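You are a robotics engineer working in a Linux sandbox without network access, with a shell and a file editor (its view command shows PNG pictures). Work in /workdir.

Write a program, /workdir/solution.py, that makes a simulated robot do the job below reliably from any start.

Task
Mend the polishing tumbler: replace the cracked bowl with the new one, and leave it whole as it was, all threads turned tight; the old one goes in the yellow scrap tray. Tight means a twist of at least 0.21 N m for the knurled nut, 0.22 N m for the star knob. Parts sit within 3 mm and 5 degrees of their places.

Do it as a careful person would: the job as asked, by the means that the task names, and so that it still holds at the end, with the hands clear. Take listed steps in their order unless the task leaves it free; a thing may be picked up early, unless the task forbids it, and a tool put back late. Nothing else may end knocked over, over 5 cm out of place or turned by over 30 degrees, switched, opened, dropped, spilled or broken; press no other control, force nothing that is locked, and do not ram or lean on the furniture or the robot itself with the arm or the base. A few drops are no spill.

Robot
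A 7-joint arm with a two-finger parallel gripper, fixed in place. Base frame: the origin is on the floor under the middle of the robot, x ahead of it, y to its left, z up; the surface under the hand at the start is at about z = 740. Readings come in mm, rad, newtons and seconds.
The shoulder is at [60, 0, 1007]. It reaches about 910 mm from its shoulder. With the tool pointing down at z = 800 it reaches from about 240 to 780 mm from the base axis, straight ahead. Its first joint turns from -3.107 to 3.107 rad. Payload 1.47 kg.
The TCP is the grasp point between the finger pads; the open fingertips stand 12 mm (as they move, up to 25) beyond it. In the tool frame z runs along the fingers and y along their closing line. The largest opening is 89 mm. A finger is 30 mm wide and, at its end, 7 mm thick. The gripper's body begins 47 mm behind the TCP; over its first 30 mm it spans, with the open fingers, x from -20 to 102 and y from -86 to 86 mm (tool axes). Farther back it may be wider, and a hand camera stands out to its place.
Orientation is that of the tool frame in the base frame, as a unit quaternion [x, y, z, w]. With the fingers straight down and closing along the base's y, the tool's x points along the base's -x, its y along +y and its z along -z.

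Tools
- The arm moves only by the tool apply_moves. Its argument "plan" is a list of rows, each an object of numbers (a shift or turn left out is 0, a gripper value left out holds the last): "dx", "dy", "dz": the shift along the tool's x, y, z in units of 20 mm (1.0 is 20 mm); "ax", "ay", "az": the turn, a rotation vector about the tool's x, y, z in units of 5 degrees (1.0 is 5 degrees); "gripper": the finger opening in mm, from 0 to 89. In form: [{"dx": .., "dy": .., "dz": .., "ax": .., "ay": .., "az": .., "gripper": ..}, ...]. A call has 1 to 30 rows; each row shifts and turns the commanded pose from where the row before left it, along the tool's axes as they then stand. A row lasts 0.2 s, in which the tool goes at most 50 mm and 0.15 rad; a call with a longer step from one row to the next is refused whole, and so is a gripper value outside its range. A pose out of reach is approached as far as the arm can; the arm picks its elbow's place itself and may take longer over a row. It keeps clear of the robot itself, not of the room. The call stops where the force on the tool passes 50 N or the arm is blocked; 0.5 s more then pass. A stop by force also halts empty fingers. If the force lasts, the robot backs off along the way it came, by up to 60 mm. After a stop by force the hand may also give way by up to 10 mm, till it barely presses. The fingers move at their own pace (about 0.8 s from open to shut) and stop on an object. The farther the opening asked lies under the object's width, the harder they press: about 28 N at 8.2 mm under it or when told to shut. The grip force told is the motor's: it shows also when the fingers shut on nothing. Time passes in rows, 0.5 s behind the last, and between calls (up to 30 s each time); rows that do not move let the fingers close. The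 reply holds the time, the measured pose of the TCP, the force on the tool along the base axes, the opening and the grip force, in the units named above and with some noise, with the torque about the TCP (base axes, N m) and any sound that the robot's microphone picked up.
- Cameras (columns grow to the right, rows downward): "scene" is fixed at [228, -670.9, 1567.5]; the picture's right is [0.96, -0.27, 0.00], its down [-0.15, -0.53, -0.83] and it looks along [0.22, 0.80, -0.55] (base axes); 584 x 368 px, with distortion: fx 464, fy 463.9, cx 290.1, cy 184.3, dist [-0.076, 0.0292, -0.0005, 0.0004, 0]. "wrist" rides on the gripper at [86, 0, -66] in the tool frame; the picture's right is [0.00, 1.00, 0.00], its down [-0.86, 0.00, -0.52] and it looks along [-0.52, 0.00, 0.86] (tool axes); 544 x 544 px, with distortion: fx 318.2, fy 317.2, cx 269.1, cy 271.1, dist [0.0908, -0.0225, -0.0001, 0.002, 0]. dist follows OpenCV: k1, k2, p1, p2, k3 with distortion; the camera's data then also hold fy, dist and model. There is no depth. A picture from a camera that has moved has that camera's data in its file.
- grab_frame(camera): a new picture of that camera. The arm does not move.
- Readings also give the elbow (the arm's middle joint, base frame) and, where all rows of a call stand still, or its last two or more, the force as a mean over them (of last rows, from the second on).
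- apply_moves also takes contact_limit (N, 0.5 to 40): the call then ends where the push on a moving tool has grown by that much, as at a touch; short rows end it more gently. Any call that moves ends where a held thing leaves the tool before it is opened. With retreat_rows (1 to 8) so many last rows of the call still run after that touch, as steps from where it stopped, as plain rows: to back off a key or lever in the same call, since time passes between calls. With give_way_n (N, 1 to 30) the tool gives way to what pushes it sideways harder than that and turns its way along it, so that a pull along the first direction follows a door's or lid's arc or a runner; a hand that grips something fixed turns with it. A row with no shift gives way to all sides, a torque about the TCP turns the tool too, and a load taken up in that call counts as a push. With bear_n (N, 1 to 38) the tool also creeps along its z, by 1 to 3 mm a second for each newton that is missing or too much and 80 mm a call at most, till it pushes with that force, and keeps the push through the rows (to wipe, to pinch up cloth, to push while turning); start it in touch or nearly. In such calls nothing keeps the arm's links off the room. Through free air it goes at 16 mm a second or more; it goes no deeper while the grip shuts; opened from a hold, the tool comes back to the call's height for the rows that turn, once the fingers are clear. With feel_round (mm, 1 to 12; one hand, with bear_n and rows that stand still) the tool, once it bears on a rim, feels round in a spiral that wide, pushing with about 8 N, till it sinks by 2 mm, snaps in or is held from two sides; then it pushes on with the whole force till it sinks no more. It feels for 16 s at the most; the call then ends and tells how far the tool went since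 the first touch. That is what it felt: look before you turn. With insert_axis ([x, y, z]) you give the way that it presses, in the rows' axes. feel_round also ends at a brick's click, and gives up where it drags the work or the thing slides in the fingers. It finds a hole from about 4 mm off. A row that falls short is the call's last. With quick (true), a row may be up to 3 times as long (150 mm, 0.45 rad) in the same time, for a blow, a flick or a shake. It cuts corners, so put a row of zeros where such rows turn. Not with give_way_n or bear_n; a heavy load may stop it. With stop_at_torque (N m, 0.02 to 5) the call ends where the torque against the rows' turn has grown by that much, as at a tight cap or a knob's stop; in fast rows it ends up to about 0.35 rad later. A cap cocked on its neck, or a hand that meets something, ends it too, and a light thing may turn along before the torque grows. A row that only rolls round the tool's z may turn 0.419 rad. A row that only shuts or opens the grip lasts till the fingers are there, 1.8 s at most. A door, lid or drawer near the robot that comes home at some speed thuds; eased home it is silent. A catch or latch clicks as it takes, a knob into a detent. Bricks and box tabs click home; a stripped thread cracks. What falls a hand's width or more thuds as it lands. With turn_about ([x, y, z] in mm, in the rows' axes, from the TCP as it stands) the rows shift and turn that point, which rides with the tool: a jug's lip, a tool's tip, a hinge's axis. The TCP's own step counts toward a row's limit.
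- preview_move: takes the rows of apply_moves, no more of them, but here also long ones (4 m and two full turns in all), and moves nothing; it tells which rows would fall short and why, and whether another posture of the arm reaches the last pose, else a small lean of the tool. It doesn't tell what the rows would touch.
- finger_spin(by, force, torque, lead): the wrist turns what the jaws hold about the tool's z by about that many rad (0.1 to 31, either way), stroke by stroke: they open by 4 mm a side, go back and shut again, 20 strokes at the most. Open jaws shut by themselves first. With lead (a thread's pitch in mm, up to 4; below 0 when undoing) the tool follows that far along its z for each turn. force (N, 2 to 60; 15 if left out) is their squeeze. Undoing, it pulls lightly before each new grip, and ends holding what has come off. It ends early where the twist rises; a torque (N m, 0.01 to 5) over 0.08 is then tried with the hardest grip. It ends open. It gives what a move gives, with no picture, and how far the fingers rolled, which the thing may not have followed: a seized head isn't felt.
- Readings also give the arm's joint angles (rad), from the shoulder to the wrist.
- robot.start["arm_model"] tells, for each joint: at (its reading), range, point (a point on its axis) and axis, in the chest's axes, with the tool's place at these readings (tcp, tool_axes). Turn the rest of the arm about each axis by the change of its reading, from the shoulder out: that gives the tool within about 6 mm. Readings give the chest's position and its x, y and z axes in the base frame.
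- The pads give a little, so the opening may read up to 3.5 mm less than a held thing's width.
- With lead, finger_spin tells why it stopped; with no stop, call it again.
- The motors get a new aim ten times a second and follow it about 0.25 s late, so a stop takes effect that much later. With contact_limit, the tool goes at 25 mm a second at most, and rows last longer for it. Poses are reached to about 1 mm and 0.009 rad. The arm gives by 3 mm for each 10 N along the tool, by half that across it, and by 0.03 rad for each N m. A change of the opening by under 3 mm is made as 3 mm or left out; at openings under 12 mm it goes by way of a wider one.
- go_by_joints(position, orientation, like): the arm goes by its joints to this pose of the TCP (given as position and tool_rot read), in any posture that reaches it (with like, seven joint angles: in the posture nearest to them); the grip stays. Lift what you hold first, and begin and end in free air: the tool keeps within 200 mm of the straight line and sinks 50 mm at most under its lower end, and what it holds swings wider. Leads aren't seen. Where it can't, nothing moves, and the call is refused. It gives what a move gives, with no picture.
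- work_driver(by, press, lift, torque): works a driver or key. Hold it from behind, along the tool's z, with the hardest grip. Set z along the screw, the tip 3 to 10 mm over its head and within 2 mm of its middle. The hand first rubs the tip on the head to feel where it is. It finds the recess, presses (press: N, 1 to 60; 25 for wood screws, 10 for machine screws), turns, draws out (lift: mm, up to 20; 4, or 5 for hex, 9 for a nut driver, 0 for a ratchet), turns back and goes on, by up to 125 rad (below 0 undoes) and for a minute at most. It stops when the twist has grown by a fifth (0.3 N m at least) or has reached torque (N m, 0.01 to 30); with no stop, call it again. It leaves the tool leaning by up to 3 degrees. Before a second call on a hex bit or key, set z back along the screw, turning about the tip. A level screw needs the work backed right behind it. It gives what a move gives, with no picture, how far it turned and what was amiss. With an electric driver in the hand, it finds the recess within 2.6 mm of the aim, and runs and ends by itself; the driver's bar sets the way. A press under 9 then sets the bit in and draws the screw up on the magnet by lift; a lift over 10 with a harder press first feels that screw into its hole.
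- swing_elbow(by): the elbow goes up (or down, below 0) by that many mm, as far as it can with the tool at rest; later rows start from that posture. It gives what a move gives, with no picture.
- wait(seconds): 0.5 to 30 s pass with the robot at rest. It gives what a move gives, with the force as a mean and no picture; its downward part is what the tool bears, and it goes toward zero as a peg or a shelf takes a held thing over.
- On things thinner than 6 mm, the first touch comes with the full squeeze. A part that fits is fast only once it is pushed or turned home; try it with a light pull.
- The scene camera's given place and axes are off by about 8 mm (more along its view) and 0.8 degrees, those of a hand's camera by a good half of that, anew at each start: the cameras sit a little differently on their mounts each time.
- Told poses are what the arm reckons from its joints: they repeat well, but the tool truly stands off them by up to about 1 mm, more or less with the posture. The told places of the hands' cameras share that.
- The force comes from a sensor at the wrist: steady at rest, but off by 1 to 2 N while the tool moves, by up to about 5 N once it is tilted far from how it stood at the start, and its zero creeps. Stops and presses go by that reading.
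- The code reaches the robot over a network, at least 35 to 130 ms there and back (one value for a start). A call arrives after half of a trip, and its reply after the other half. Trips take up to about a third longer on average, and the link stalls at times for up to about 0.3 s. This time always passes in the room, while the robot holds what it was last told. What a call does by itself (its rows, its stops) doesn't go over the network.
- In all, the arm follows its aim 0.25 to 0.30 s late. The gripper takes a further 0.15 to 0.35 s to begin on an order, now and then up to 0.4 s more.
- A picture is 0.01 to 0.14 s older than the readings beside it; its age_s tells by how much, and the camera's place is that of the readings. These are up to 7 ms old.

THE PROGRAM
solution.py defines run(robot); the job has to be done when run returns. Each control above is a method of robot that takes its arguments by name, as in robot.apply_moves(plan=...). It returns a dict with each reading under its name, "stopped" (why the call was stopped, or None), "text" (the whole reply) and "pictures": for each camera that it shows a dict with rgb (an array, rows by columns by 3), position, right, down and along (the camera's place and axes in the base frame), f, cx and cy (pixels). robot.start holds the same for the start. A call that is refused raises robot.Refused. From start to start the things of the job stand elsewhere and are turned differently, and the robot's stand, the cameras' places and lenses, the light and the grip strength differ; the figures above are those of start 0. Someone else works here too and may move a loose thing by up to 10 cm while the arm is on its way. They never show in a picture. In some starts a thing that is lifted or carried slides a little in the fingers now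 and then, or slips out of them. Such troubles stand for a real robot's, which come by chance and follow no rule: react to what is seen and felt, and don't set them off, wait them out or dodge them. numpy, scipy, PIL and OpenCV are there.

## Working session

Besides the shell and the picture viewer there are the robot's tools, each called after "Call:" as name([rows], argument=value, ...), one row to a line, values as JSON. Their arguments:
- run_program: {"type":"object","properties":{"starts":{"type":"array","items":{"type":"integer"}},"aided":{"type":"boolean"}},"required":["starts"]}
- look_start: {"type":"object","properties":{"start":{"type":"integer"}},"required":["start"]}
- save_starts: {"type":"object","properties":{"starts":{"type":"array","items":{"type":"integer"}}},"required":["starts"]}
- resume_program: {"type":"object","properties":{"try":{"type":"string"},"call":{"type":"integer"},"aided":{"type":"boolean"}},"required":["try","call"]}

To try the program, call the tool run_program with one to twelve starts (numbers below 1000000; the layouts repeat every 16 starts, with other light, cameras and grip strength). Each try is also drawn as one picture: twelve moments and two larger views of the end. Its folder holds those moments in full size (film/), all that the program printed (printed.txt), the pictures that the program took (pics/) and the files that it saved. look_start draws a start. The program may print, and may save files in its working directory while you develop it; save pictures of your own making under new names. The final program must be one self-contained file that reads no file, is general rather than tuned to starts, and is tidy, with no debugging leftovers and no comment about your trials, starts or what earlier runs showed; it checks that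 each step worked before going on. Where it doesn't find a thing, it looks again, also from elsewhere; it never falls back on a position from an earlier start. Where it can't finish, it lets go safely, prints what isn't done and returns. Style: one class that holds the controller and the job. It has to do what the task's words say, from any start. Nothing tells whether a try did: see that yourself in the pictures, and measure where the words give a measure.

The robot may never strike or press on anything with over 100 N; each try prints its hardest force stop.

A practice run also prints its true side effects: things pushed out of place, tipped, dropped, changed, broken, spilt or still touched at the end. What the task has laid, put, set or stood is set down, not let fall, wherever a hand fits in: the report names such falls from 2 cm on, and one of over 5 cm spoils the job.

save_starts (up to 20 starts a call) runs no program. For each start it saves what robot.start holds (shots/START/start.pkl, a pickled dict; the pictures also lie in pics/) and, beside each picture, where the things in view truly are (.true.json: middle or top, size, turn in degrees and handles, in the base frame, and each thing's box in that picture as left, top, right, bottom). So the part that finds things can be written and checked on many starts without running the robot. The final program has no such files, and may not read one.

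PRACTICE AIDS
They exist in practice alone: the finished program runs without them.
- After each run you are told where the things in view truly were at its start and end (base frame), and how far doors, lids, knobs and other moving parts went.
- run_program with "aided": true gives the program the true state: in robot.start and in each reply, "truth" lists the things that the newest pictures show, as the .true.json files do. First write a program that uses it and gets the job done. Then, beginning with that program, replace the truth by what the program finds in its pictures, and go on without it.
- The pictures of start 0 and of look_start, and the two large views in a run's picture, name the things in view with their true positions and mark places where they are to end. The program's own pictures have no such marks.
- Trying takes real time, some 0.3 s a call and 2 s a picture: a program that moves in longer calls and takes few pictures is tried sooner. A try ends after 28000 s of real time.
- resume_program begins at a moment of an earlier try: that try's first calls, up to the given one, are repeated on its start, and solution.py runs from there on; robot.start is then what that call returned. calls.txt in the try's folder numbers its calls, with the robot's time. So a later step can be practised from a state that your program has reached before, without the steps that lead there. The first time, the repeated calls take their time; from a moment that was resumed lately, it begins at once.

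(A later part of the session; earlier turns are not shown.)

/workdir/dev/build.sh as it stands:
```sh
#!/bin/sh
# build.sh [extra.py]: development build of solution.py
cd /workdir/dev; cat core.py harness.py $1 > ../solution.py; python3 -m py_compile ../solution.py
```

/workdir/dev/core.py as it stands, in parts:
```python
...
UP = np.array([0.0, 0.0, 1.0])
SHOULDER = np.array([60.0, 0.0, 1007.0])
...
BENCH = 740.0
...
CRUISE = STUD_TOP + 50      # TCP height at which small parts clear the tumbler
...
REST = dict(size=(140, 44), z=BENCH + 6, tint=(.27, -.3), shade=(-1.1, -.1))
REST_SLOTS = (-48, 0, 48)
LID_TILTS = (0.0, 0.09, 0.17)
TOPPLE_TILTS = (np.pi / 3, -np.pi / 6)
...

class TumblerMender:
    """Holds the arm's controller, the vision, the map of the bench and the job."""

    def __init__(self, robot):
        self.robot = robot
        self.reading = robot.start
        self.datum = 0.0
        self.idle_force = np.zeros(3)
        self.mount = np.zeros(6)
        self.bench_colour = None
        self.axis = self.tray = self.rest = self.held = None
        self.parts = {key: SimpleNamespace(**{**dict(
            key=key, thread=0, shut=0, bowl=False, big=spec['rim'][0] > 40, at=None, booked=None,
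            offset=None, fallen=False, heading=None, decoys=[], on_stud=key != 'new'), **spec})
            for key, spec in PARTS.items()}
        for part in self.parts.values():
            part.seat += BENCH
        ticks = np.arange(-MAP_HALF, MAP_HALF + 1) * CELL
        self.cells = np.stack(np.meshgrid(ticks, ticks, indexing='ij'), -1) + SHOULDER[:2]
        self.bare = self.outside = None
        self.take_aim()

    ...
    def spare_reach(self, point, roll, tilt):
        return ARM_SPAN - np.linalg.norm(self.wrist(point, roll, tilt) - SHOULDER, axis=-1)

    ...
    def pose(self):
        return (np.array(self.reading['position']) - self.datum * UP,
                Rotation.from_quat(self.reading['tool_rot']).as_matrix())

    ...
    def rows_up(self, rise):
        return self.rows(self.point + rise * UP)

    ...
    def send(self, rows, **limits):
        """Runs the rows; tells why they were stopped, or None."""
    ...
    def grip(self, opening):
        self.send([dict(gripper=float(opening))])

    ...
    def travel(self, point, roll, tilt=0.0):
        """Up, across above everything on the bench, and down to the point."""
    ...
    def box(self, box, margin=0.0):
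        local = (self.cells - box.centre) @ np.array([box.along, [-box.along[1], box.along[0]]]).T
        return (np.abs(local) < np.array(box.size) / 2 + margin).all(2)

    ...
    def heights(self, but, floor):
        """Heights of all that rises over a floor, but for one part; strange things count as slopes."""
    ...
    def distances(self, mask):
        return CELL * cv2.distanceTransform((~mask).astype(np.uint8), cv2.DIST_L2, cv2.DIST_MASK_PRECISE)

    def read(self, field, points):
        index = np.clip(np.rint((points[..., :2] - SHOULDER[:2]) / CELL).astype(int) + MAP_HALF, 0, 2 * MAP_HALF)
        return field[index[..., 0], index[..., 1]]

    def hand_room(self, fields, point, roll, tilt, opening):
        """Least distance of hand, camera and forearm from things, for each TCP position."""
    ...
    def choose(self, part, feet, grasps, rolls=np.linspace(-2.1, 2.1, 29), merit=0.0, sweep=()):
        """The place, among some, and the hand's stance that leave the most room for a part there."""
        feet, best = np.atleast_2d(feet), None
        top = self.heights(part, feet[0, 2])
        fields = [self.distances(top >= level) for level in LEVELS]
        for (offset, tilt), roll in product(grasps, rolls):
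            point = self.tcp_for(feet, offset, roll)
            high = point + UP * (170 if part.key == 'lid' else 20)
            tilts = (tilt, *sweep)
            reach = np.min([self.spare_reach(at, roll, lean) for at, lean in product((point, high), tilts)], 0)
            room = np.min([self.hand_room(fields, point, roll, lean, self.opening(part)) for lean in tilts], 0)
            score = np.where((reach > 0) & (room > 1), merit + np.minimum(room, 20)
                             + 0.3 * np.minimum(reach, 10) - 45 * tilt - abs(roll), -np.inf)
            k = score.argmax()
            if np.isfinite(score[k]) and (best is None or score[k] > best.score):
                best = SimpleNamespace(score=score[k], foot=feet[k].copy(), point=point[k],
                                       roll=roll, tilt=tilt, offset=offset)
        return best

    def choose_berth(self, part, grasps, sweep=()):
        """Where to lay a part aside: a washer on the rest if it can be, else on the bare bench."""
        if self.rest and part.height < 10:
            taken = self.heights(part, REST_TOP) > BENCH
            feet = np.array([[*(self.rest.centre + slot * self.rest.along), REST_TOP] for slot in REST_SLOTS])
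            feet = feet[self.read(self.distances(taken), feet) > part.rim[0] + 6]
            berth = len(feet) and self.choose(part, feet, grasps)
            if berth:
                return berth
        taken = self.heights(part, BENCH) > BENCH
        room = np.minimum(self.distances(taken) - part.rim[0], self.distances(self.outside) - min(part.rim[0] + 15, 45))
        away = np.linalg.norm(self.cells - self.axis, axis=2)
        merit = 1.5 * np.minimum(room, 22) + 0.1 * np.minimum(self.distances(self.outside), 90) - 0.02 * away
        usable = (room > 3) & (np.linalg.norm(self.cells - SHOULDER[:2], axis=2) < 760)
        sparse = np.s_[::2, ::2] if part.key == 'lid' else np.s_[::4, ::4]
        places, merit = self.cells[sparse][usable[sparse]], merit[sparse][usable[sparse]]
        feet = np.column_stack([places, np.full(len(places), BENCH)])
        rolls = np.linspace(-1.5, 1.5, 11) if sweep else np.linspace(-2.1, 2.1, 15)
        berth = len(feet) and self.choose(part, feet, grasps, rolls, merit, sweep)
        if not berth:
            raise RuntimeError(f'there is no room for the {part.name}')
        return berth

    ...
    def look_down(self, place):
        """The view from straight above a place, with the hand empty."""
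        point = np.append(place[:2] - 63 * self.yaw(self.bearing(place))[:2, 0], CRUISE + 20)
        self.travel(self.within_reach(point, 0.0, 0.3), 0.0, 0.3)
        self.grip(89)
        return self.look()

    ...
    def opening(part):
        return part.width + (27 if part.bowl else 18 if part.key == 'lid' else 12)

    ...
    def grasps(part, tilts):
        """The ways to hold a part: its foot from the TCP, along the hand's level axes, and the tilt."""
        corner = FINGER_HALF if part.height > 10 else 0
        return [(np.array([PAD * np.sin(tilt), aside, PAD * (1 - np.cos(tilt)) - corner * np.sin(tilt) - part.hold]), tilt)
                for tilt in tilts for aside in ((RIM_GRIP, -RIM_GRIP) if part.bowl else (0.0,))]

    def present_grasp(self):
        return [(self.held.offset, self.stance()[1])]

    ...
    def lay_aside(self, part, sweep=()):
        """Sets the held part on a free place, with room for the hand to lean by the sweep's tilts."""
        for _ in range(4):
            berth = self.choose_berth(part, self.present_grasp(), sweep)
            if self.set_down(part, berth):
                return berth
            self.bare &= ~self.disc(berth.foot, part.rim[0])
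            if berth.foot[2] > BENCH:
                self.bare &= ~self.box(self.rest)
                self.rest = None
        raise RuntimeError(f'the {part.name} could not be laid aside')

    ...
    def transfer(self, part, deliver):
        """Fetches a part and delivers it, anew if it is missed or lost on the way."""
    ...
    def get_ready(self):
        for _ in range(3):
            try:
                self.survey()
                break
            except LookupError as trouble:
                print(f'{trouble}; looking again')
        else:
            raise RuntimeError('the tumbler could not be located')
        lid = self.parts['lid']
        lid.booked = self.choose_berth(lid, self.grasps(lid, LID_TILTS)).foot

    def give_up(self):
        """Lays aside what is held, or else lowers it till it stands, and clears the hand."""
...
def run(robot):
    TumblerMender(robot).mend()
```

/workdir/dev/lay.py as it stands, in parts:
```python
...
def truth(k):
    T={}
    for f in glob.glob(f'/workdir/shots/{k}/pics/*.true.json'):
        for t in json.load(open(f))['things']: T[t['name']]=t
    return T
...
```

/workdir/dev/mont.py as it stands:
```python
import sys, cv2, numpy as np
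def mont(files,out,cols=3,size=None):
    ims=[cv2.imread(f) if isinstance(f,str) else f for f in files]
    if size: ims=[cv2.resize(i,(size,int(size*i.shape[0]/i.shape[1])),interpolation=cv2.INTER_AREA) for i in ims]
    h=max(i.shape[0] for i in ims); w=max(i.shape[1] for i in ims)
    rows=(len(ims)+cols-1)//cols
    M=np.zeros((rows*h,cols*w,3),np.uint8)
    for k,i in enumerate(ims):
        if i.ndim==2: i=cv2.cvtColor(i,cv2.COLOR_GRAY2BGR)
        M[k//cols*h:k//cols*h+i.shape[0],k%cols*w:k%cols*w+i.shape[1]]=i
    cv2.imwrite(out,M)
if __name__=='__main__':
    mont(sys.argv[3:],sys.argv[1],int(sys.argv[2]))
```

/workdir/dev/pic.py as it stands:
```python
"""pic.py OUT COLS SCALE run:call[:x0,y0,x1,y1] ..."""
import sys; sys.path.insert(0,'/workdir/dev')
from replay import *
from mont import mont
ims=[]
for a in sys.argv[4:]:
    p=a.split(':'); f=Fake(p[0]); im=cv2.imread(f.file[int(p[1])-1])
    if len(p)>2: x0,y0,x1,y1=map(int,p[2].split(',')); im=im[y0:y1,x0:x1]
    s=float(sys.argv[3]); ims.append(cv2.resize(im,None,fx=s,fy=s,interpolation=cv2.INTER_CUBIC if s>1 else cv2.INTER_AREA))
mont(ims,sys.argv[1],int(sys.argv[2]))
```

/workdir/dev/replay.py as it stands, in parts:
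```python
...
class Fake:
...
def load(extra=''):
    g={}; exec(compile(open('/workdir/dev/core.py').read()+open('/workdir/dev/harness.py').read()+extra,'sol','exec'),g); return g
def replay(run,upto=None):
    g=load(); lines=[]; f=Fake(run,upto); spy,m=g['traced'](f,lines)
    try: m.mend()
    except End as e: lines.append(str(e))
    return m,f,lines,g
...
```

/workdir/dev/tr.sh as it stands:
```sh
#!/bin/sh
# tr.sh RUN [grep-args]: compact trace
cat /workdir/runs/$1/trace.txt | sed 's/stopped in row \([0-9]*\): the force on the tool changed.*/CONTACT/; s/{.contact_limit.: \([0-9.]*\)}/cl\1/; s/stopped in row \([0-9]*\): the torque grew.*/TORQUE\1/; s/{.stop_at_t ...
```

View /tmp/a.png

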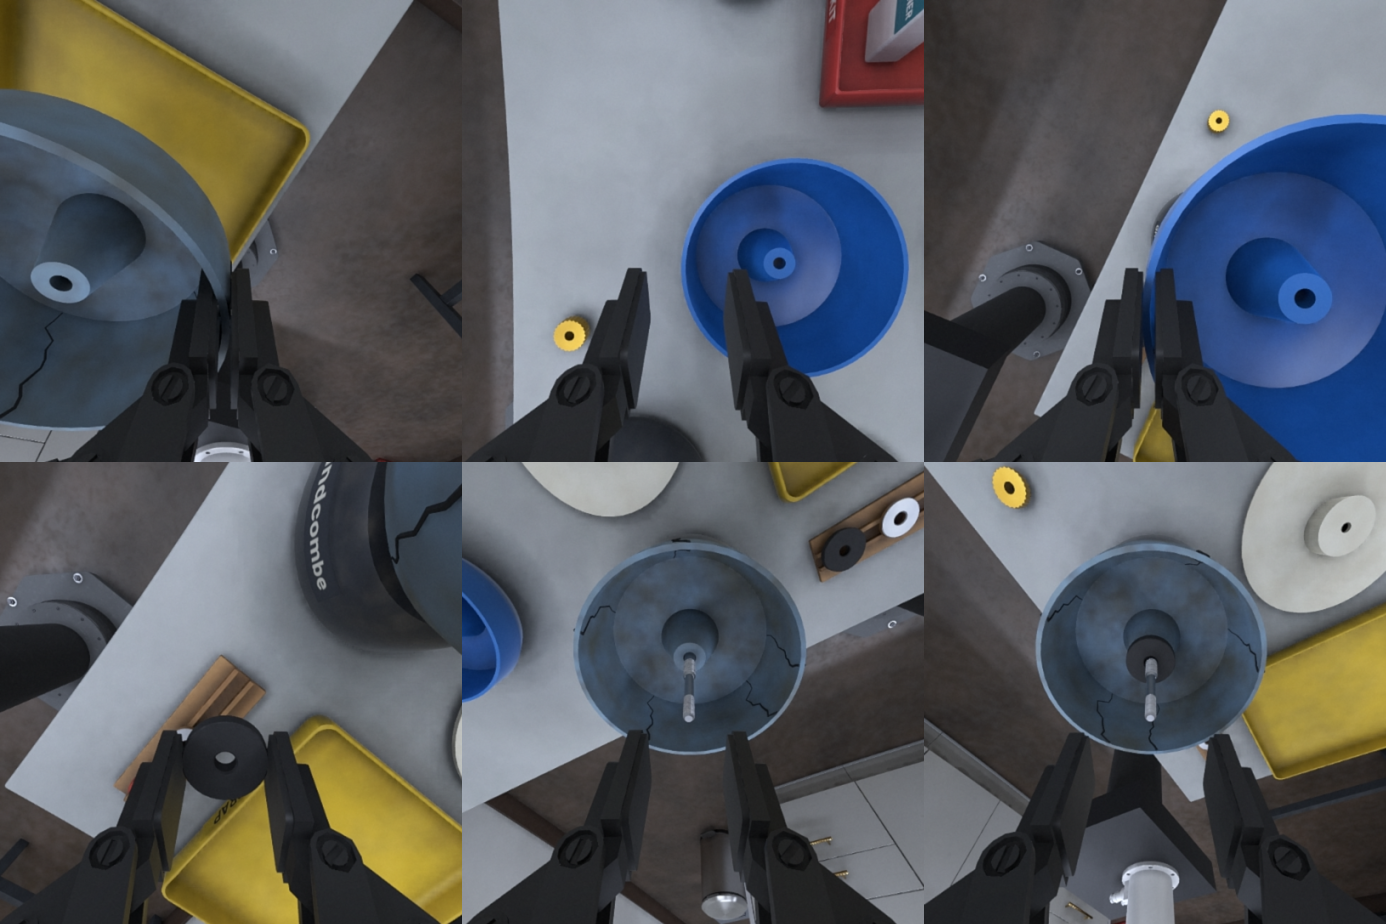

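```bash
cd /workdir/dev; cat > /tmp/p2.py <<'EOF'
s=open('/workdir/dev/core.py').read()
def sub(a,b):
    global s
    assert s.count(a)==1,(s.count(a),a)
    s=s.replace(a,b)
i=s.index('        """Where to lay a part aside: a washer on the rest'); j=s.index("        usable = (room > 3)")
s=s[:i]+'''        """Where to lay a part aside: on the bare bench, near the tumbler and far from the edge."""
        taken, inland = self.heights(part, BENCH) > BENCH, self.distances(self.outside)
        room = np.minimum(self.distances(taken) - part.rim[0], inland - min(part.rim[0] + 15, 45))
        away = np.linalg.norm(self.cells - self.axis, axis=2)
        merit = 1.5 * np.minimum(room, 22) + 0.2 * np.minimum(inland, 90 if part.big else 170) - 0.06 * away
'''+s[j:]
sub("REST_SLOTS = (-48, 0, 48)\n","")
sub("LID_TILTS = (0.0, 0.09, 0.17)","LID_TILTS = (0.0, 0.09, 0.17, 0.26, 0.35)")
sub("""            if berth.foot[2] > BENCH:
                self.bare &= ~self.box(self.rest)
                self.rest = None
""","")
sub("np.linalg.norm(self.cells - SHOULDER[:2], axis=2) < 760)","np.linalg.norm(self.cells - SHOULDER[:2], axis=2) < 790)")
open('/workdir/dev/core.py','w').write(s)
EOF
python3 /tmp/p2.py; cat > maps.py <<'EOF'
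"""cache of surveyed states"""
import sys,io,contextlib,os; sys.path.insert(0,'/workdir/dev')
from replay import *
KEYS=('mount','datum','axis','bench_colour','tray','rest','bare','outside')
def state(run):
    p=f'/tmp/state_{run}.pkl'
    if not os.path.exists(p):
        with contextlib.redirect_stdout(io.StringIO()): m,f,lines,g=replay(run,24)
        pickle.dump(({k:getattr(m,k) for k in KEYS},m.parts['new'].at),open(p,'wb'))
    d,at=pickle.load(open(p,'rb')); g=load(); f=Fake(run); m=g['TumblerMender'](f)
    for k,v in d.items(): setattr(m,k,v)
    m.parts['new'].at=at
    return m,f,g
EOF
cat > berths.py <<'EOF'
from maps import *
import time
from multiprocessing import Pool
def one(run):
    m,f,g=state(run)
    if m.bare is None: return run+' no map',None
    out=[]; t=time.process_time()
    lid=m.parts['lid']; lid.booked=m.choose_berth(lid,m.grasps(lid,g['LID_TILTS'])).foot
    inland=m.distances(m.outside); marks=[]
    for k in g['STACK']:
        p=m.parts[k]; b=m.choose_berth(p,m.grasps(p,g['LID_TILTS'] if k=='lid' else [0.26 if k=='cushion' else 0.0])); p.at=b.foot; p.on_stud=False; p.booked=None
        out.append(f'{k[:3]} e{m.read(inland,b.foot):.0f} d{np.linalg.norm(b.foot[:2]-m.axis):.0f}'+(f' t{b.tilt}' if k=='lid' else '')); marks.append((k[0],b.foot))
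    t=time.process_time()-t
    o=m.parts['old']; o.on_stud=False; o.at=np.append(m.tray.centre,744); b=m.choose(o,o.at,m.grasps(o,[0.0])[:1]); out.append(f'old{b.score:.0f}')
    o=m.parts['new']; b=m.choose(o,o.at,m.grasps(o,np.radians((0, 10, 20, 28, 35, 42)))); out.append(f'new{b.score:.0f}/{b.tilt:.2f}')
    top=m.heights(None,740.)
    im=np.zeros(top.shape+(3,),np.uint8); im[m.bare]=(200,200,200); im[m.outside]=(90,40,40); im[~m.bare&~m.outside]=(40,40,120); im[m.bare&(top>740)]=(0,160,0)
    im=np.ascontiguousarray(im[330+60:330+260,330-30:330+310][::-1,::-1])
    for k,p in marks: cv2.putText(im,k,(int(310-p[1]/3)-4,int(260-(p[0]-60)/3)+4),0,.45,(0,0,0),1)
    for k in ('new',)+g['STACK'][::-1]:
        p=m.parts[k]
        if k!='new':
            b=m.choose(p,p.at,m.grasps(p,np.radians((0,10,20,28,35,42) if p.big else (0,10,20) if p.thread else (0,)))); out.append('-' if b is None else f'{b.score:.0f}')
        p.on_stud=True
    return run[4:]+' '+' | '.join(out)+f' {t:.0f}s',im
runs=[f'020_start{k}' for k in range(32,44)]+['014_start29','014_start30']+[r.split('/')[-1] for r in glob.glob('/workdir/runs/01[1-3]_start1[25]')][-2:]
with Pool(4) as p: res=p.map(one,runs)
for r in res: print(r[0])
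ims=[r[1] for r in res if r[1] is not None]; ims+=[ims[0]*0]*(-len(ims)%4)
cv2.imwrite('/tmp/a.png',np.vstack([np.hstack(ims[i:i+4]) for i in range(0,len(ims),4)]))
EOF
nproc; ls ../runs | grep 'start1[25]$'; python3 berths.py
```

```text
2
012_start12
012_start15
start32 kno e315 d150 | fib e279 d168 | lid e57 d172 t0.0 | nut e303 d148 | ste e339 d144 | cus e339 d230 | old23 | new23/0.00 | - | 4 | 10 | 22 | 21 | 13 2s
start33 kno e243 d165 | fib e129 d168 | lid e105 d181 t0.0 | nut e111 d258 | ste e207 d145 | cus e303 d185 | old23 | new23/0.00 | - | 8 | 23 | 23 | 21 | 21 2s
start34 kno e253 d177 | fib e313 d141 | lid e60 d378 t0.09 | nut e63 d167 | ste e260 d139 | cus e336 d185 | old23 | new21/0.00 | - | - | 22 | 15 | 6 | 22 2s
start35 kno e208 d184 | fib e258 d231 | lid e292 d181 t0.0 | nut e261 d271 | ste e290 d230 | cus e265 d287 | old23 | new23/0.00 | - | 17 | 22 | 23 | 23 | 23 3s
start36 kno e264 d168 | fib e227 d181 | lid e312 d176 t0.0 | nut e183 d289 | ste e148 d340 | cus e310 d243 | old23 | new23/0.00 | - | 21 | 23 | 23 | 22 | 23 2s
start37 kno e281 d150 | fib e51 d155 | lid e102 d370 t0.26 | nut e246 d148 | ste e242 d188 | cus e336 d174 | old23 | new7/0.35 | - | 4 | 5 | 7 | 13 | 12 2s
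start38 kno e351 d149 | fib e270 d158 | lid e69 d178 t0.0 | nut e147 d172 | ste e291 d161 | cus e351 d221 | old23 | new23/0.00 | - | 21 | 13 | 23 | 13 | 11 3s
start39 kno e282 d161 | fib e330 d164 | lid e282 d199 t0.26 | nut e318 d161 | ste e246 d219 | cus e174 d267 | old23 | new23/0.00 | - | 9 | 14 | 7 | 17 | 22 2s
start40 kno e255 d176 | fib e314 d226 | lid e300 d178 t0.0 | nut e291 d235 | ste e123 d304 | cus e204 d297 | old23 | new23/0.00 | 8 | 23 | 20 | 23 | 11 | 23 3s
start41 kno e111 d169 | fib e135 d223 | lid e87 d183 t0.0 | nut e135 d185 | ste e51 d228 | cus e327 d177 | old23 | new23/0.00 | - | 18 | 9 | 23 | 7 | 22 2s
start42 kno e195 d263 | fib e72 d171 | lid e322 d178 t0.17 | nut e135 d296 | ste e51 d347 | cus e276 d170 | old23 | new7/0.35 | - | 23 | 12 | 14 | 23 | 15 2s
start43 kno e168 d334 | fib e240 d284 | lid e290 d186 t0.09 | nut e54 d161 | ste e120 d380 | cus e246 d173 | old23 | new-1/0.49 | - | 22 | 22 | 15 | 20 | 22 2s
start29 kno e219 d280 | fib e125 d178 | lid e306 d180 t0.0 | nut e159 d321 | ste e78 d196 | cus e102 d263 | old23 | new21/0.00 | - | 22 | 19 | 23 | 23 | 18 2s
start30 kno e330 d162 | fib e289 d170 | lid e76 d185 t0.0 | nut e336 d176 | ste e240 d209 | cus e330 d190 | old23 | new22/0.00 | - | 11 | 17 | 23 | 23 | 23 2s
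012_start15 no map
012_start12 no map
```

View /tmp/a.png

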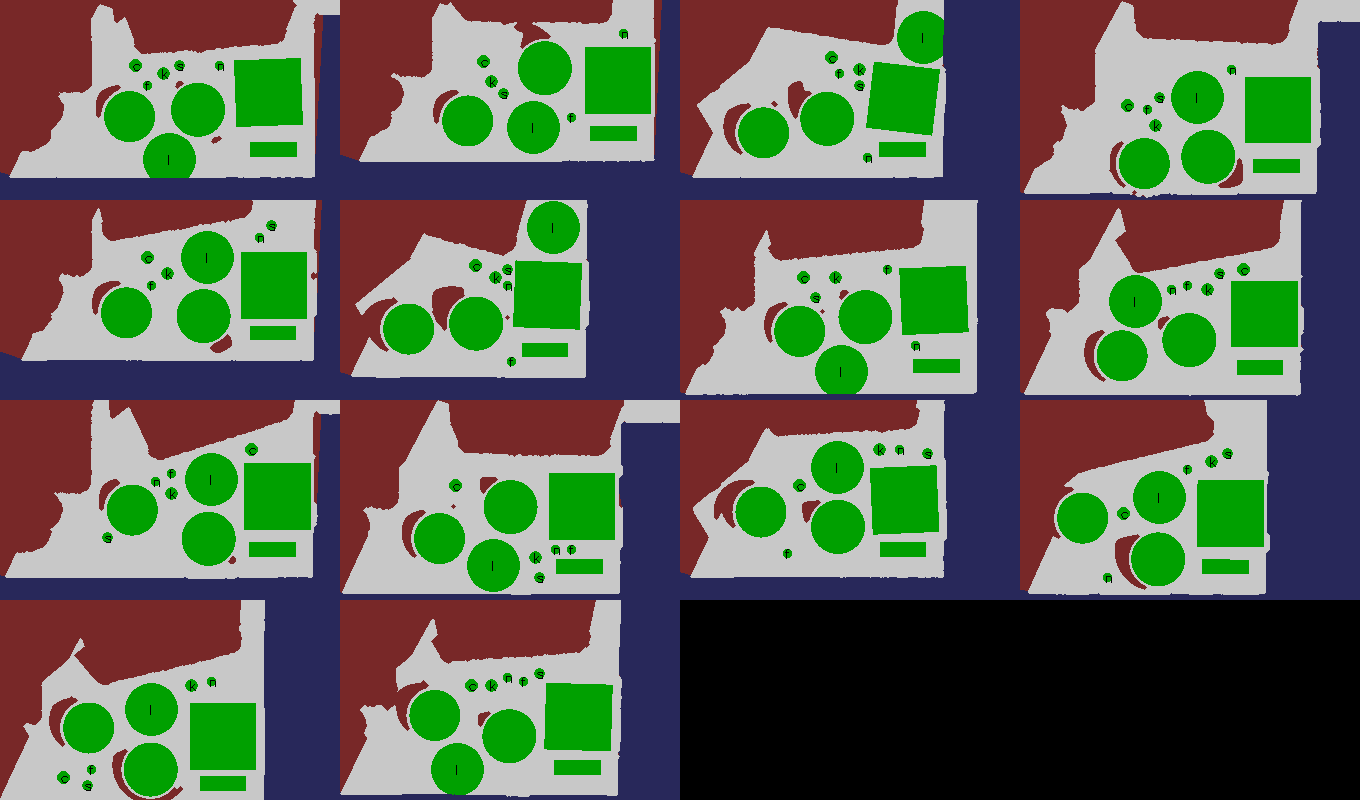

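```bash
cd /workdir/dev; cat > /tmp/p3.py <<'EOF'
s=open('/workdir/dev/core.py').read()
def sub(a,b):
    global s
    assert s.count(a)==1,(s.count(a),a)
    s=s.replace(a,b)
sub("            tilts = (tilt, *sweep)\n","            tilts = {tilt, *sweep, tilt if part.height > 10 else 0.0}\n")
sub("""merit + np.minimum(room, 20)
                             + 0.3""","""merit + np.minimum(room, 20) + 2 * np.minimum(room, 9)
                             + 0.3""")
sub("np.minimum(inland, 90 if part.big else 170)","np.minimum(inland, 170)")
sub("""        lid = self.parts['lid']
        lid.booked =""","""        lid, self.parts['old'].booked = self.parts['lid'], self.tray.centre
        lid.booked =""")
open('/workdir/dev/core.py','w').write(s)
EOF
python3 /tmp/p3.py; sed -i "s/    lid=m.parts\['lid'\]; lid.booked/    m.parts['old'].booked=m.tray.centre; lid=m.parts['lid']; lid.booked/; s/^runs=.*/runs=[f'020_start{k}' for k in range(32,44)]+['014_start29','014_start30']/" berths.py; python3 berths.py
```

```text
start32 kno e315 d150 | fib e279 d168 | lid e57 d172 t0.0 | nut e303 d148 | ste e84 d164 | cus e63 d157 | old41 | new41/0.00 | 29 | 39 | 28 | 40 | 39 | 31 3s
start33 kno e243 d165 | fib e129 d168 | lid e105 d181 t0.0 | nut e111 d258 | ste e159 d215 | cus e60 d238 | old41 | new41/0.00 | 37 | 20 | 41 | 41 | 39 | 39 3s
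start34 kno e108 d334 | fib e63 d167 | lid e294 d164 t0.17 | nut e144 d283 | ste e60 d386 | cus e60 d349 | old41 | new39/0.00 | 34 | 40 | 28 | 24 | 40 | 39 2s
start35 kno e208 d184 | fib e258 d231 | lid e292 d181 t0.0 | nut e261 d271 | ste e290 d230 | cus e207 d249 | old41 | new41/0.00 | 37 | 35 | 40 | 41 | 41 | 41 4s
start36 kno e264 d168 | fib e227 d181 | lid e312 d176 t0.0 | nut e183 d289 | ste e148 d340 | cus e243 d270 | old41 | new41/0.00 | 20 | 39 | 41 | 41 | 40 | 41 3s
start37 kno e281 d150 | fib e51 d155 | lid e102 d370 t0.26 | nut e48 d150 | ste e246 d157 | cus e39 d312 | old41 | new25/0.35 | 41 | 20 | 33 | 25 | 31 | 30 3s
start38 kno e351 d149 | fib e270 d158 | lid e69 d178 t0.0 | nut e291 d161 | ste e99 d168 | cus e102 d326 | old41 | new41/0.00 | 40 | 40 | 39 | 41 | 31 | 29 3s
start39 kno e282 d161 | fib e330 d164 | lid e282 d199 t0.26 | nut e318 d161 | ste e246 d209 | cus e246 d147 | old41 | new41/0.00 | 11 | 29 | 32 | 25 | 35 | 40 2s
start40 kno e255 d176 | fib e123 d304 | lid e300 d178 t0.0 | nut e314 d226 | ste e87 d210 | cus e291 d235 | old41 | new41/0.00 | 36 | 41 | 28 | 41 | 41 | 41 3s
start41 kno e111 d169 | fib e51 d224 | lid e87 d183 t0.0 | nut e135 d177 | ste e51 d292 | cus e63 d228 | old41 | new41/0.00 | 28 | 41 | 26 | 41 | 40 | 40 3s
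start42 kno e195 d263 | fib e72 d171 | lid e322 d178 t0.17 | nut e135 d296 | ste e51 d347 | cus e51 d379 | old41 | new25/0.35 | 38 | 41 | 30 | 32 | 41 | 33 2s
start43 kno e168 d334 | fib e240 d284 | lid e290 d186 t0.09 | nut e54 d161 | ste e120 d380 | cus e84 d440 | old41 | new17/0.49 | - | 40 | 40 | 33 | 38 | 40 2s
start29 kno e219 d280 | fib e125 d178 | lid e306 d180 t0.0 | nut e159 d321 | ste e78 d196 | cus e99 d367 | old41 | new39/0.00 | 39 | 40 | 37 | 41 | 41 | 36 2s
start30 kno e330 d162 | fib e289 d170 | lid e76 d185 t0.0 | nut e336 d176 | ste e240 d209 | cus e54 d153 | old41 | new40/0.00 | 28 | 27 | 35 | 41 | 41 | 41 3s
```

View /tmp/a.png

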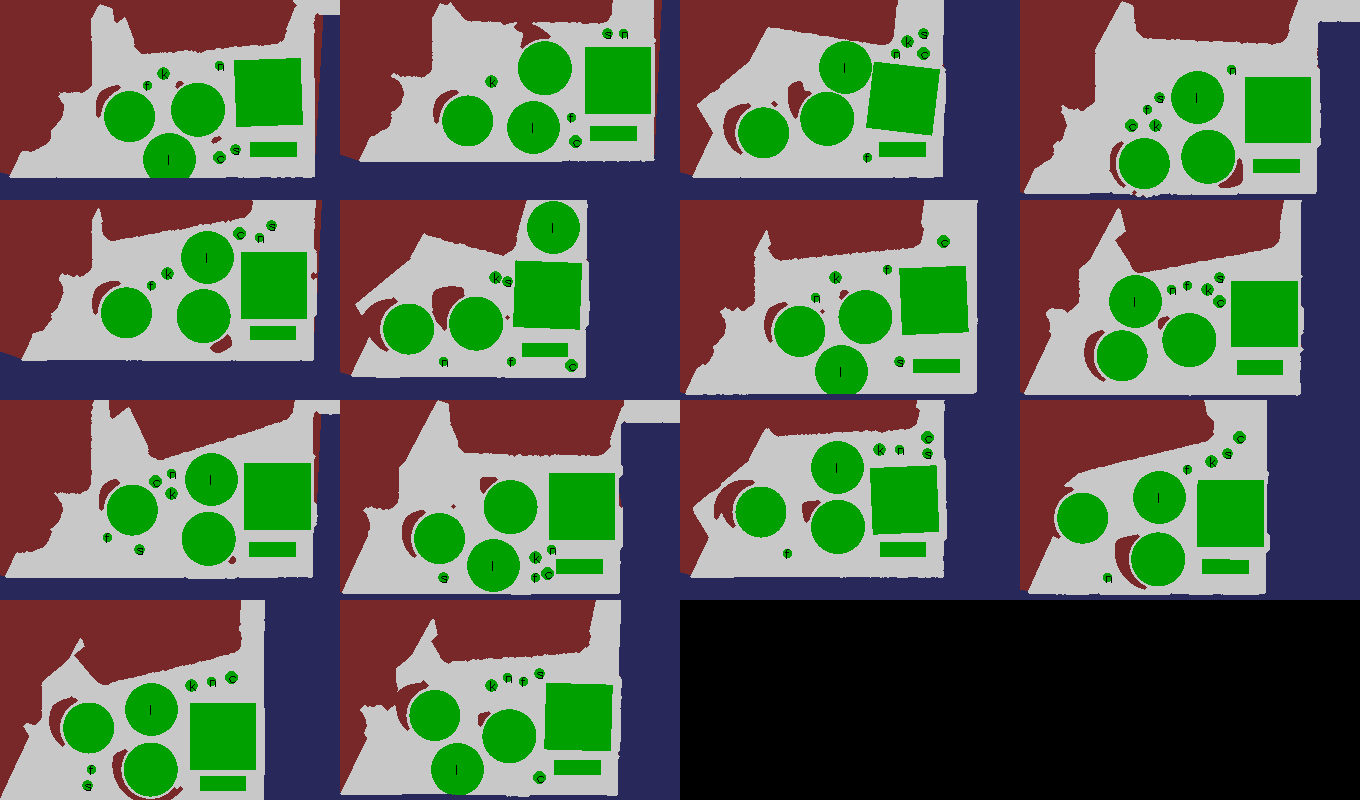

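```bash
cd /workdir/dev; cat > /tmp/p4.py <<'EOF'
s=open('/workdir/dev/core.py').read()
def sub(a,b):
    global s
    assert s.count(a)==1,(s.count(a),a)
    s=s.replace(a,b)
sub("""            tilts = {tilt, *sweep, tilt if part.height > 10 else 0.0}
            reach = np.min([self.spare_reach(at, roll, lean) for at, lean in product((point, high), tilts)], 0)
            room = np.min([self.hand_room(fields, point, roll, lean, self.opening(part)) for lean in tilts], 0)
""","""            stances = [(point, lean) for lean in (tilt, *sweep)]
            if tilt and part.height < 10:
                stances.append((feet + part.hold * UP, 0.0))
            reach = np.min([self.spare_reach(at + up * UP, roll, lean) for at, lean in stances for up in (0, rise)], 0)
            room = np.min([self.hand_room(fields, at, roll, lean, self.opening(part)) for at, lean in stances], 0)
""")
sub("""            high = point + UP * (170 if part.key == 'lid' else 20)
""","")
sub("""        feet, best = np.atleast_2d(feet), None
""","""        feet, best, rise = np.atleast_2d(feet), None, 170 if part.key == 'lid' else 20
""")
sub("""        self.held = None
        self.grip(self.opening(part))

    def slide""","""        self.held = None
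        self.send([dict(gripper=part.width + 1), dict(gripper=float(self.opening(part)))])

    def slide""")
open('/workdir/dev/core.py','w').write(s)
EOF
python3 /tmp/p4.py; python3 berths.py | cut -c1-170 | grep -c -- '| - '; cat > x_drop.py <<'EOF'

def job(m):
    """drops on the flat bench from cruise height"""
    spy=m.robot; names=dict(knob='star knob',fibre='red fibre washer',nut='knurled nut',steel='thick steel washer',cushion='rubber cushion')
    m.get_ready()
    rng=np.random.default_rng(int(m.axis[0]*10))
    def drop(part):
        b=m.choose_berth(part,m.present_grasp())
        m.travel(np.append(b.point[:2],CRUISE-50),b.roll,b.tilt)
        at=m.pose()[0]; m.held=None
        rows=m.rows_up(50); rows[0]['gripper']=m.opening(part)
        m.send(rows); m.reading=spy.wait(seconds=2.0)
        m.look_down(at)
        t=spy.truth[names[part.key]]
        print(part.key,'moved',np.round(np.array(t['centre'][:2])-b.foot[:2]),'z',t['centre'][2],'tilt',t['tilt'])
        part.at=b.foot; part.fallen=True
    for k in ('knob','fibre','lid','nut','steel','cushion'):
        p=m.parts[k]
        if k!='lid':
            for n in range(1 if p.thread else 2):
                try: m.transfer(p,drop)
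                except RuntimeError as e: print('LOST',e); m.give_up(); break
            if p.thread: continue
        try: m.transfer(p,m.lay_aside)
        except RuntimeError as e: print('LOST',e); m.give_up()
EOF
./build.sh x_drop.py
```

```text
0
```

Call:
run_program(starts=[35,36,39,40], aided=true)

```text
start 35: the program ran to its end; ended at 610 s after 332 calls; force stops 0; side effects: none; picture: runs/024_start35/film.png
truly, at the start (base frame, mm): tumbler base middle [368.0, 365.0, 843.0], turned -108.0 degrees; new bowl middle [345.0, 557.0, 775.0], turned -88.0 degrees; tumbler lid middle [368.0, 365.0, 907.0], turned -108.0 degrees; red fibre washer middle [368.0, 365.0, 928.0], turned -108.0 degrees; star knob middle [368.0, 365.0, 941.0], turned -108.0 degrees; cracked bowl middle [368.0, 365.0, 860.0], turned -108.0 degrees; yellow scrap tray top [505.0, 155.0, 744.0], turned 91.0 degrees
truly, at the end (base frame, mm): tumbler base middle [368.0, 365.0, 843.0], turned -108.0 degrees; new bowl middle [345.0, 557.0, 775.0], turned -88.0 degrees; rubber cushion middle [669.0, 346.0, 758.0], turned -169.0 degrees; thick steel washer middle [556.0, 349.0, 751.0], turned 85.0 degrees; tumbler lid middle [544.0, 398.0, 758.0], turned -119.0 degrees; red fibre washer middle [500.0, 607.0, 743.0], turned -136.0 degrees; knurled nut middle [347.0, 452.0, 754.0], turned 60.0 degrees; star knob middle [447.0, 537.0, 750.0], turned 176.0 degrees; cracked bowl middle [368.0, 365.0, 860.0], turned -108.0 degrees; yellow scrap tray top [505.0, 155.0, 744.0], turned 91.0 degrees; bore cleaner bottle middle [572.0, 774.0, 790.0], turned -90.0 degrees; small oil bottle middle [570.0, 850.0, 785.0], turned -90.0 degrees; grease pot middle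 [646.0, 806.0, 772.0], turned -90.0 degrees
knob moved [-15.  15.] z 750.0 tilt 0
fibre moved [-10.  61.] z 743.0 tilt 0
LOST the fibre washer is out of reach
LOST the fibre washer is out of reach
nut moved [-199.  -58.] z 754.0 tilt 90
steel moved [0. 4.] z 742.0 tilt 0
steel moved [-86.  67.] z 751.0 tilt 180
what looked like the steel washer is something else; looking for it again
the steel washer cannot be found; looking for it again
the steel washer cannot be found; looking for it again
the steel washer cannot be found; looking for it again
the steel washer cannot be found; looking for it again
what looked like the steel washer is something else; looking for it again
what looked like the steel washer is something else; looking for it again
LOST the steel washer could not be moved
cushion moved [-28.   7.] z 744.0 tilt 0
cushion moved [  3. -32.] z 758.0 tilt 90
LOST the rubber cushion is out of reach
t 610.3 calls 332

start 36: the program ran to its end; ended at 441 s after 218 calls; force stops 0; side effects: none; picture: runs/024_start36/film.png
truly, at the start (base frame, mm): tumbler base middle [489.0, 317.0, 843.0], turned -71.0 degrees; new bowl middle [500.0, 550.0, 775.0], turned -80.0 degrees; tumbler lid middle [489.0, 317.0, 907.0], turned -71.0 degrees; red fibre washer middle [489.0, 317.0, 928.0], turned -71.0 degrees; star knob middle [489.0, 317.0, 941.0], turned -71.0 degrees; cracked bowl middle [489.0, 317.0, 860.0], turned -71.0 degrees; yellow scrap tray top [580.0, 108.0, 744.0], turned 90.0 degrees
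truly, at the end (base frame, mm): tumbler base middle [489.0, 317.0, 843.0], turned -71.0 degrees; new bowl middle [500.0, 550.0, 775.0], turned -80.0 degrees; rubber cushion middle [819.0, 15.0, 744.0], turned 148.0 degrees; thick steel washer middle [767.0, 127.0, 742.0], turned -141.0 degrees; tumbler lid middle [673.0, 307.0, 758.0], turned -78.0 degrees; knurled nut middle [1010.0, -11.0, 754.0], turned 167.0 degrees; cracked bowl middle [489.0, 318.0, 860.0], turned -71.0 degrees; yellow scrap tray top [579.0, 108.0, 744.0], turned 90.0 degrees; yellow scrap tray middle [579.0, 108.0, 752.0], turned -90.0 degrees; ribbed washer rest middle [438.0, 110.0, 746.0], turned -90.0 degrees
knob moved [-45.   5.] z 750.0 tilt 0
fibre moved [-11.  -1.] z 743.0 tilt 0
fibre moved [-14.  -9.] z 743.0 tilt 0
nut moved [ 284. -161.] z 754.0 tilt 90
steel moved [ 5. 13.] z 742.0 tilt 0
LOST the steel washer is out of reach
LOST the steel washer is out of reach
cushion moved [ 57. -51.] z 744.0 tilt 180
LOST the rubber cushion is out of reach
LOST the rubber cushion is out of reach
t 441.3 calls 218

start 39: the program ran to its end; ended at 1168 s after 683 calls; force stops 0; side effects: none; picture: runs/024_start39/film.png
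truly, at the start (base frame, mm): tumbler base middle [419.0, 422.0, 843.0], turned -113.0 degrees; new bowl middle [371.0, 622.0, 775.0], turned -81.0 degrees; tumbler lid middle [419.0, 422.0, 907.0], turned -113.0 degrees; red fibre washer middle [419.0, 422.0, 928.0], turned -113.0 degrees; star knob middle [419.0, 422.0, 941.0], turned -113.0 degrees; cracked bowl middle [419.0, 422.0, 860.0], turned -113.0 degrees; yellow scrap tray top [498.0, 195.0, 744.0], turned 90.0 degrees; yellow scrap tray middle [498.0, 195.0, 752.0], turned -90.0 degrees; ribbed washer rest middle [338.0, 210.0, 746.0], turned -90.0 degrees; tumbler leaflet middle [766.0, 392.0, 873.0], turned -79.0 degrees
truly, at the end (base frame, mm): 
knob moved [-4. -6.] z 750.0 tilt 0
fibre moved [-14.  25.] z 743.0 tilt 180
fibre moved [-30. -10.] z 744.0 tilt 177
LOST the fibre washer is out of reach
'knurled nut'; looking for it again
'knurled nut'; looking for it again
LOST the knurled nut is out of reach
'thick steel washer'; looking for it again
'thick steel washer'; looking for it again
'thick steel washer'; looking for it again
'thick steel washer'; looking for it again
'thick steel washer'; looking for it again
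'thick steel washer'; looking for it again
what looked like the steel washer is something else; looking for it again
LOST the steel washer could not be moved
the steel washer is not where it was; looking for it again
the steel washer cannot be found; looking for it again
what looked like the steel washer is something else; looking for it again
what looked like the steel washer is something else; looking for it again
the steel washer cannot be found; looking for it again
the steel washer cannot be found; looking for it again
the steel washer cannot be found; looking for it again
LOST the steel washer could not be moved
'rubber cushion'; looking for it again
'rubber cushion'; looking for it again
the hand was stopped on its way to the rubber cushion; looking for it again
the hand was stopped on its way to the rubber cushion; looking for it again
the hand was stopped on its way to the rubber cushion; looking for it again
the hand was stopped on its way to the rubber cushion; looking for it again
the hand was stopped on its way to the rubber cushion; looking for it again
LOST the rubber cushion could not be moved
the hand was stopped on its way to the rubber cushion; looking for it again
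the hand was stopped on its way to the rubber cushion; looking for it again
the hand was stopped on its way to the rubber cushion; looking for it again
the hand was stopped on its way to the rubber cushion; looking for it again
the hand was stopped on its way to the rubber cushion; looking for it again
the hand was stopped on its way to the rubber cushion; looking for it again
the hand was stopped on its way to the rubber cushion; looking for it again
LOST the rubber cushion could not be moved
t 1167.7 calls 683

start 40: the program ran to its end; ended at 555 s after 306 calls; force stops 0; side effects: tumbler nut on the floor; picture: runs/024_start40/film.png
truly, at the start (base frame, mm): tumbler base middle [422.0, 303.0, 843.0], turned -108.0 degrees; new bowl middle [510.0, 531.0, 775.0], turned -91.0 degrees; tumbler lid middle [422.0, 303.0, 907.0], turned -108.0 degrees; red fibre washer middle [422.0, 303.0, 928.0], turned -108.0 degrees; star knob middle [422.0, 303.0, 941.0], turned -108.0 degrees; cracked bowl middle [422.0, 303.0, 860.0], turned -108.0 degrees; yellow scrap tray top [548.0, 95.0, 744.0], turned 90.0 degrees; ribbed washer rest middle [388.0, 110.0, 746.0], turned -90.0 degrees; yellow scrap tray middle [548.0, 95.0, 752.0], turned -90.0 degrees
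truly, at the end (base frame, mm): 
knob moved [-36. -33.] z 750.0 tilt 180
fibre moved [  -4. -303.] z 928.0 tilt 0
fibre moved [  -4. -303.] z 928.0 tilt 0
'knurled nut'; looking for it again
what looked like the knurled nut is something else; looking for it again
LOST the knurled nut is out of reach
'thick steel washer'; looking for it again
the hand was stopped on its way to the steel washer; looking for it again
steel moved [-73. -19.] z 743.0 tilt 0
LOST the steel washer is out of reach
LOST the steel washer is out of reach
'rubber cushion'; looking for it again
LOST the rubber cushion is out of reach
LOST the rubber cushion is out of reach
t 555.4 calls 306
```

```bash
cd /workdir/dev; python3 - <<'EOF'
import pickle,re
for s in (35,36,39,40):
    d=pickle.load(open(f'/workdir/runs/024_start{s}/calls.pkl','rb')); last={}
    for i,(n,kw,r) in enumerate(d['calls']):
        if isinstance(r,str): continue
        for t in r.get('truth') or []:
            if 'centre' in t and any(k in t['name'] for k in ('knob','fibre','nut','steel','cushion','lid')): last[t['name']]=(i+1,t['centre'],t['tilt'])
    print(s,last)
EOF
./tr.sh 024_start39 190 | grep -B9 -m1 'hand was stopped'; ./tr.sh 024_start39 190 | grep  -m3 -A3 'choose (lid'; for s in 35 36 39 40; do ./tr.sh 024_start$s 150 | grep 'choose.*None' | sort -u | cut -c1-50; done
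```

```text
35 {'tumbler lid': (332, [544.0, 398.0, 758.0], 0), 'red fibre washer': (332, [500.0, 607.0, 743.0], 0), 'star knob': (332, [447.0, 537.0, 750.0], 0), 'rubber cushion': (329, [669.0, 346.0, 758.0], 90), 'thick steel washer': (329, [556.0, 349.0, 751.0], 180), 'knurled nut': (332, [347.0, 452.0, 754.0], 90)}
36 {'tumbler lid': (218, [673.0, 307.0, 758.0], 0), 'red fibre washer': (218, [581.0, 474.0, 743.0], 0), 'star knob': (218, [577.0, 418.0, 750.0], 0), 'rubber cushion': (218, [819.0, 15.0, 744.0], 180), 'thick steel washer': (218, [767.0, 127.0, 742.0], 0), 'knurled nut': (153, [1010.0, -11.0, 754.0], 90)}
39 {'tumbler lid': (85, [419.0, 422.0, 907.0], 0), 'red fibre washer': (85, [552.0, 428.0, 744.0], 177), 'star knob': (85, [566.0, 360.0, 750.0], 0)}
40 {'tumbler lid': (245, [600.0, 294.0, 758.0], 0), 'red fibre washer': (245, [426.0, 605.0, 743.0], 0), 'star knob': (245, [518.0, 373.0, 750.0], 180), 'thick steel washer': (245, [545.0, 395.0, 743.0], 0)}
 search (cushion) -> None 
  #508 apply1  t875.9 p[618.7,289.1,1015.9] F[0.0,0.9,0.2] Tz-0.04 g47.6 j7 -0.339  
 choose (cushion,[673.76,318.12,740.0],(([0.0,0.0,-26.5],0.00)),arr) -> {score=31.43 foot=[673.76,318.12,740.0] point=[673.76,318.12,766.5] roll=-1.95 tilt=0.00 offset=[0.0,0.0,-26.5]} 
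  #509 apply24  t881.6 p[673.2,317.9,846.3] F[-0.3,1.0,-0.3] Tz0.0 g47.6 j7 -2.157  
  #510 pic
 spot (view,cushion,[673.76,318.12,740.0],30) -> {foot=[676.65,314.45,740.0] score=0.63} 
  #511 apply1  t882.5 p[676.7,314.7,836.7] F[0.0,0.7,0.2] Tz0.0 g47.6 j7 -2.157  
  #512 go_by0  t883.4 p[676.8,314.4,836.6] F[-0.1,0.9,0.1] Tz0.01 g47.6 j7 -2.157  
  #513 apply2 cl4.0 t885.5 p[676.4,314.0,810.6] F[-0.4,0.4,-0.5] Tz0.0 g47.6 j7 -2.161 CONTACT
!! pick_up: LookupError('the hand was stopped on its way to the rubber cushion')
 choose (lid,arr,(([0.0,0.0,-38.0],0.00),([2.16,0.0,-39.25],0.09),([4.06, -> {score=62.26 foot=[534.0,582.0,740.0] point=[528.09,580.22,781.05] roll=0.60 tilt=0.26 offset=[6.17,0.0,-41.05]} 
== transfer (knob,drop)
  #25 apply1  t36.8 p[417.5,420.3,1000.4] F[0.0,0.0,-0.3] Tz0.01 g49.6 j7 2.11  
  #26 apply1  t37.7 p[417.7,420.5,995.9] F[0.1,0.0,0.1] Tz0.0 g49.6 j7 2.11  
--
 choose (lid,arr,(([0.0,0.0,-38.0],0.00),([2.16,0.0,-39.25],0.09),([4.06, -> {score=78.14 foot=[528.0,558.0,740.0] point=[527.59,553.96,780.19] roll=-0.60 tilt=0.17 offset=[4.06,0.0,-40.19]}
  #104 apply4  t203.4 p[418.0,420.4,996.1] F[0.4,0.4,0.4] Tz0.01 g60.0 j7 -0.024  
  #105 pic
 spot (view,lid,[417.66,420.33,889.0],120) -> {foot=[417.96,420.53,889.0] score=0.95} 
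--
 choose (lid,arr,(([4.06,0.0,-40.19],0.17)),arr) -> {score=78.14 foot=[528.0,558.0,740.0] point=[527.59,553.96,780.19] roll=-0.60 tilt=0.17 offset=[4.06,0.0,-40.19]} 
  #112 apply13  t218.1 p[527.7,553.8,860.6] F[-0.2,0.5,-0.9] Tz-0.02 g42.0 j7 -0.661  
  #113 pic
 spot (view,new,[370.09,621.19,740.0],130) -> None 
 choose (cushion,[441.59,539.9,740.0],(([0.0,0.0,-
 choose (fibre,[500.25,606.15,740.0],(([0.0,0.0,-2
 choose (cushion,[820.42,14.62,740.0],(([0.0,0.0,-
 choose (steel,[767.83,126.59,740.0],(([0.0,0.0,-2
 choose (fibre,[551.67,426.9,740.0],(([0.0,0.0,-25
 choose (nut,[571.7,665.39,740.0],(([0.0,0.0,-26.5
 choose (cushion,[516.3,372.26,740.0],(([0.0,0.0,-
 choose (nut,[463.0,184.68,744.0],(([0.0,0.0,-26.5
 choose (steel,[653.24,391.88,740.0],(([0.0,0.0,-2
```

```bash
cd /workdir/dev; python3 pic.py /tmp/a.png 3 0.8 024_start39:507 024_start39:510 024_start39:7 2>&1 | tail -1; python3 - <<'EOF'
import cv2,numpy as np,glob
fs=sorted(glob.glob('/workdir/runs/024_start39/film/*.png')); print(fs[-4:])
a=cv2.imread('/tmp/a.png'); b=np.hstack([cv2.imread(f) for f in fs[-3:-1]])
w=max(a.shape[1],b.shape[1]); pad=lambda x:cv2.copyMakeBorder(x,0,0,0,w-x.shape[1],0)
cv2.imwrite('/tmp/a.png',np.vstack([pad(a),pad(b)]))
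EOF
```

```text
['/workdir/runs/024_start39/film/08_762s.png', '/workdir/runs/024_start39/film/09_891s.png', '/workdir/runs/024_start39/film/10_1050s.png', '/workdir/runs/024_start39/film/11_1168s.png']
```

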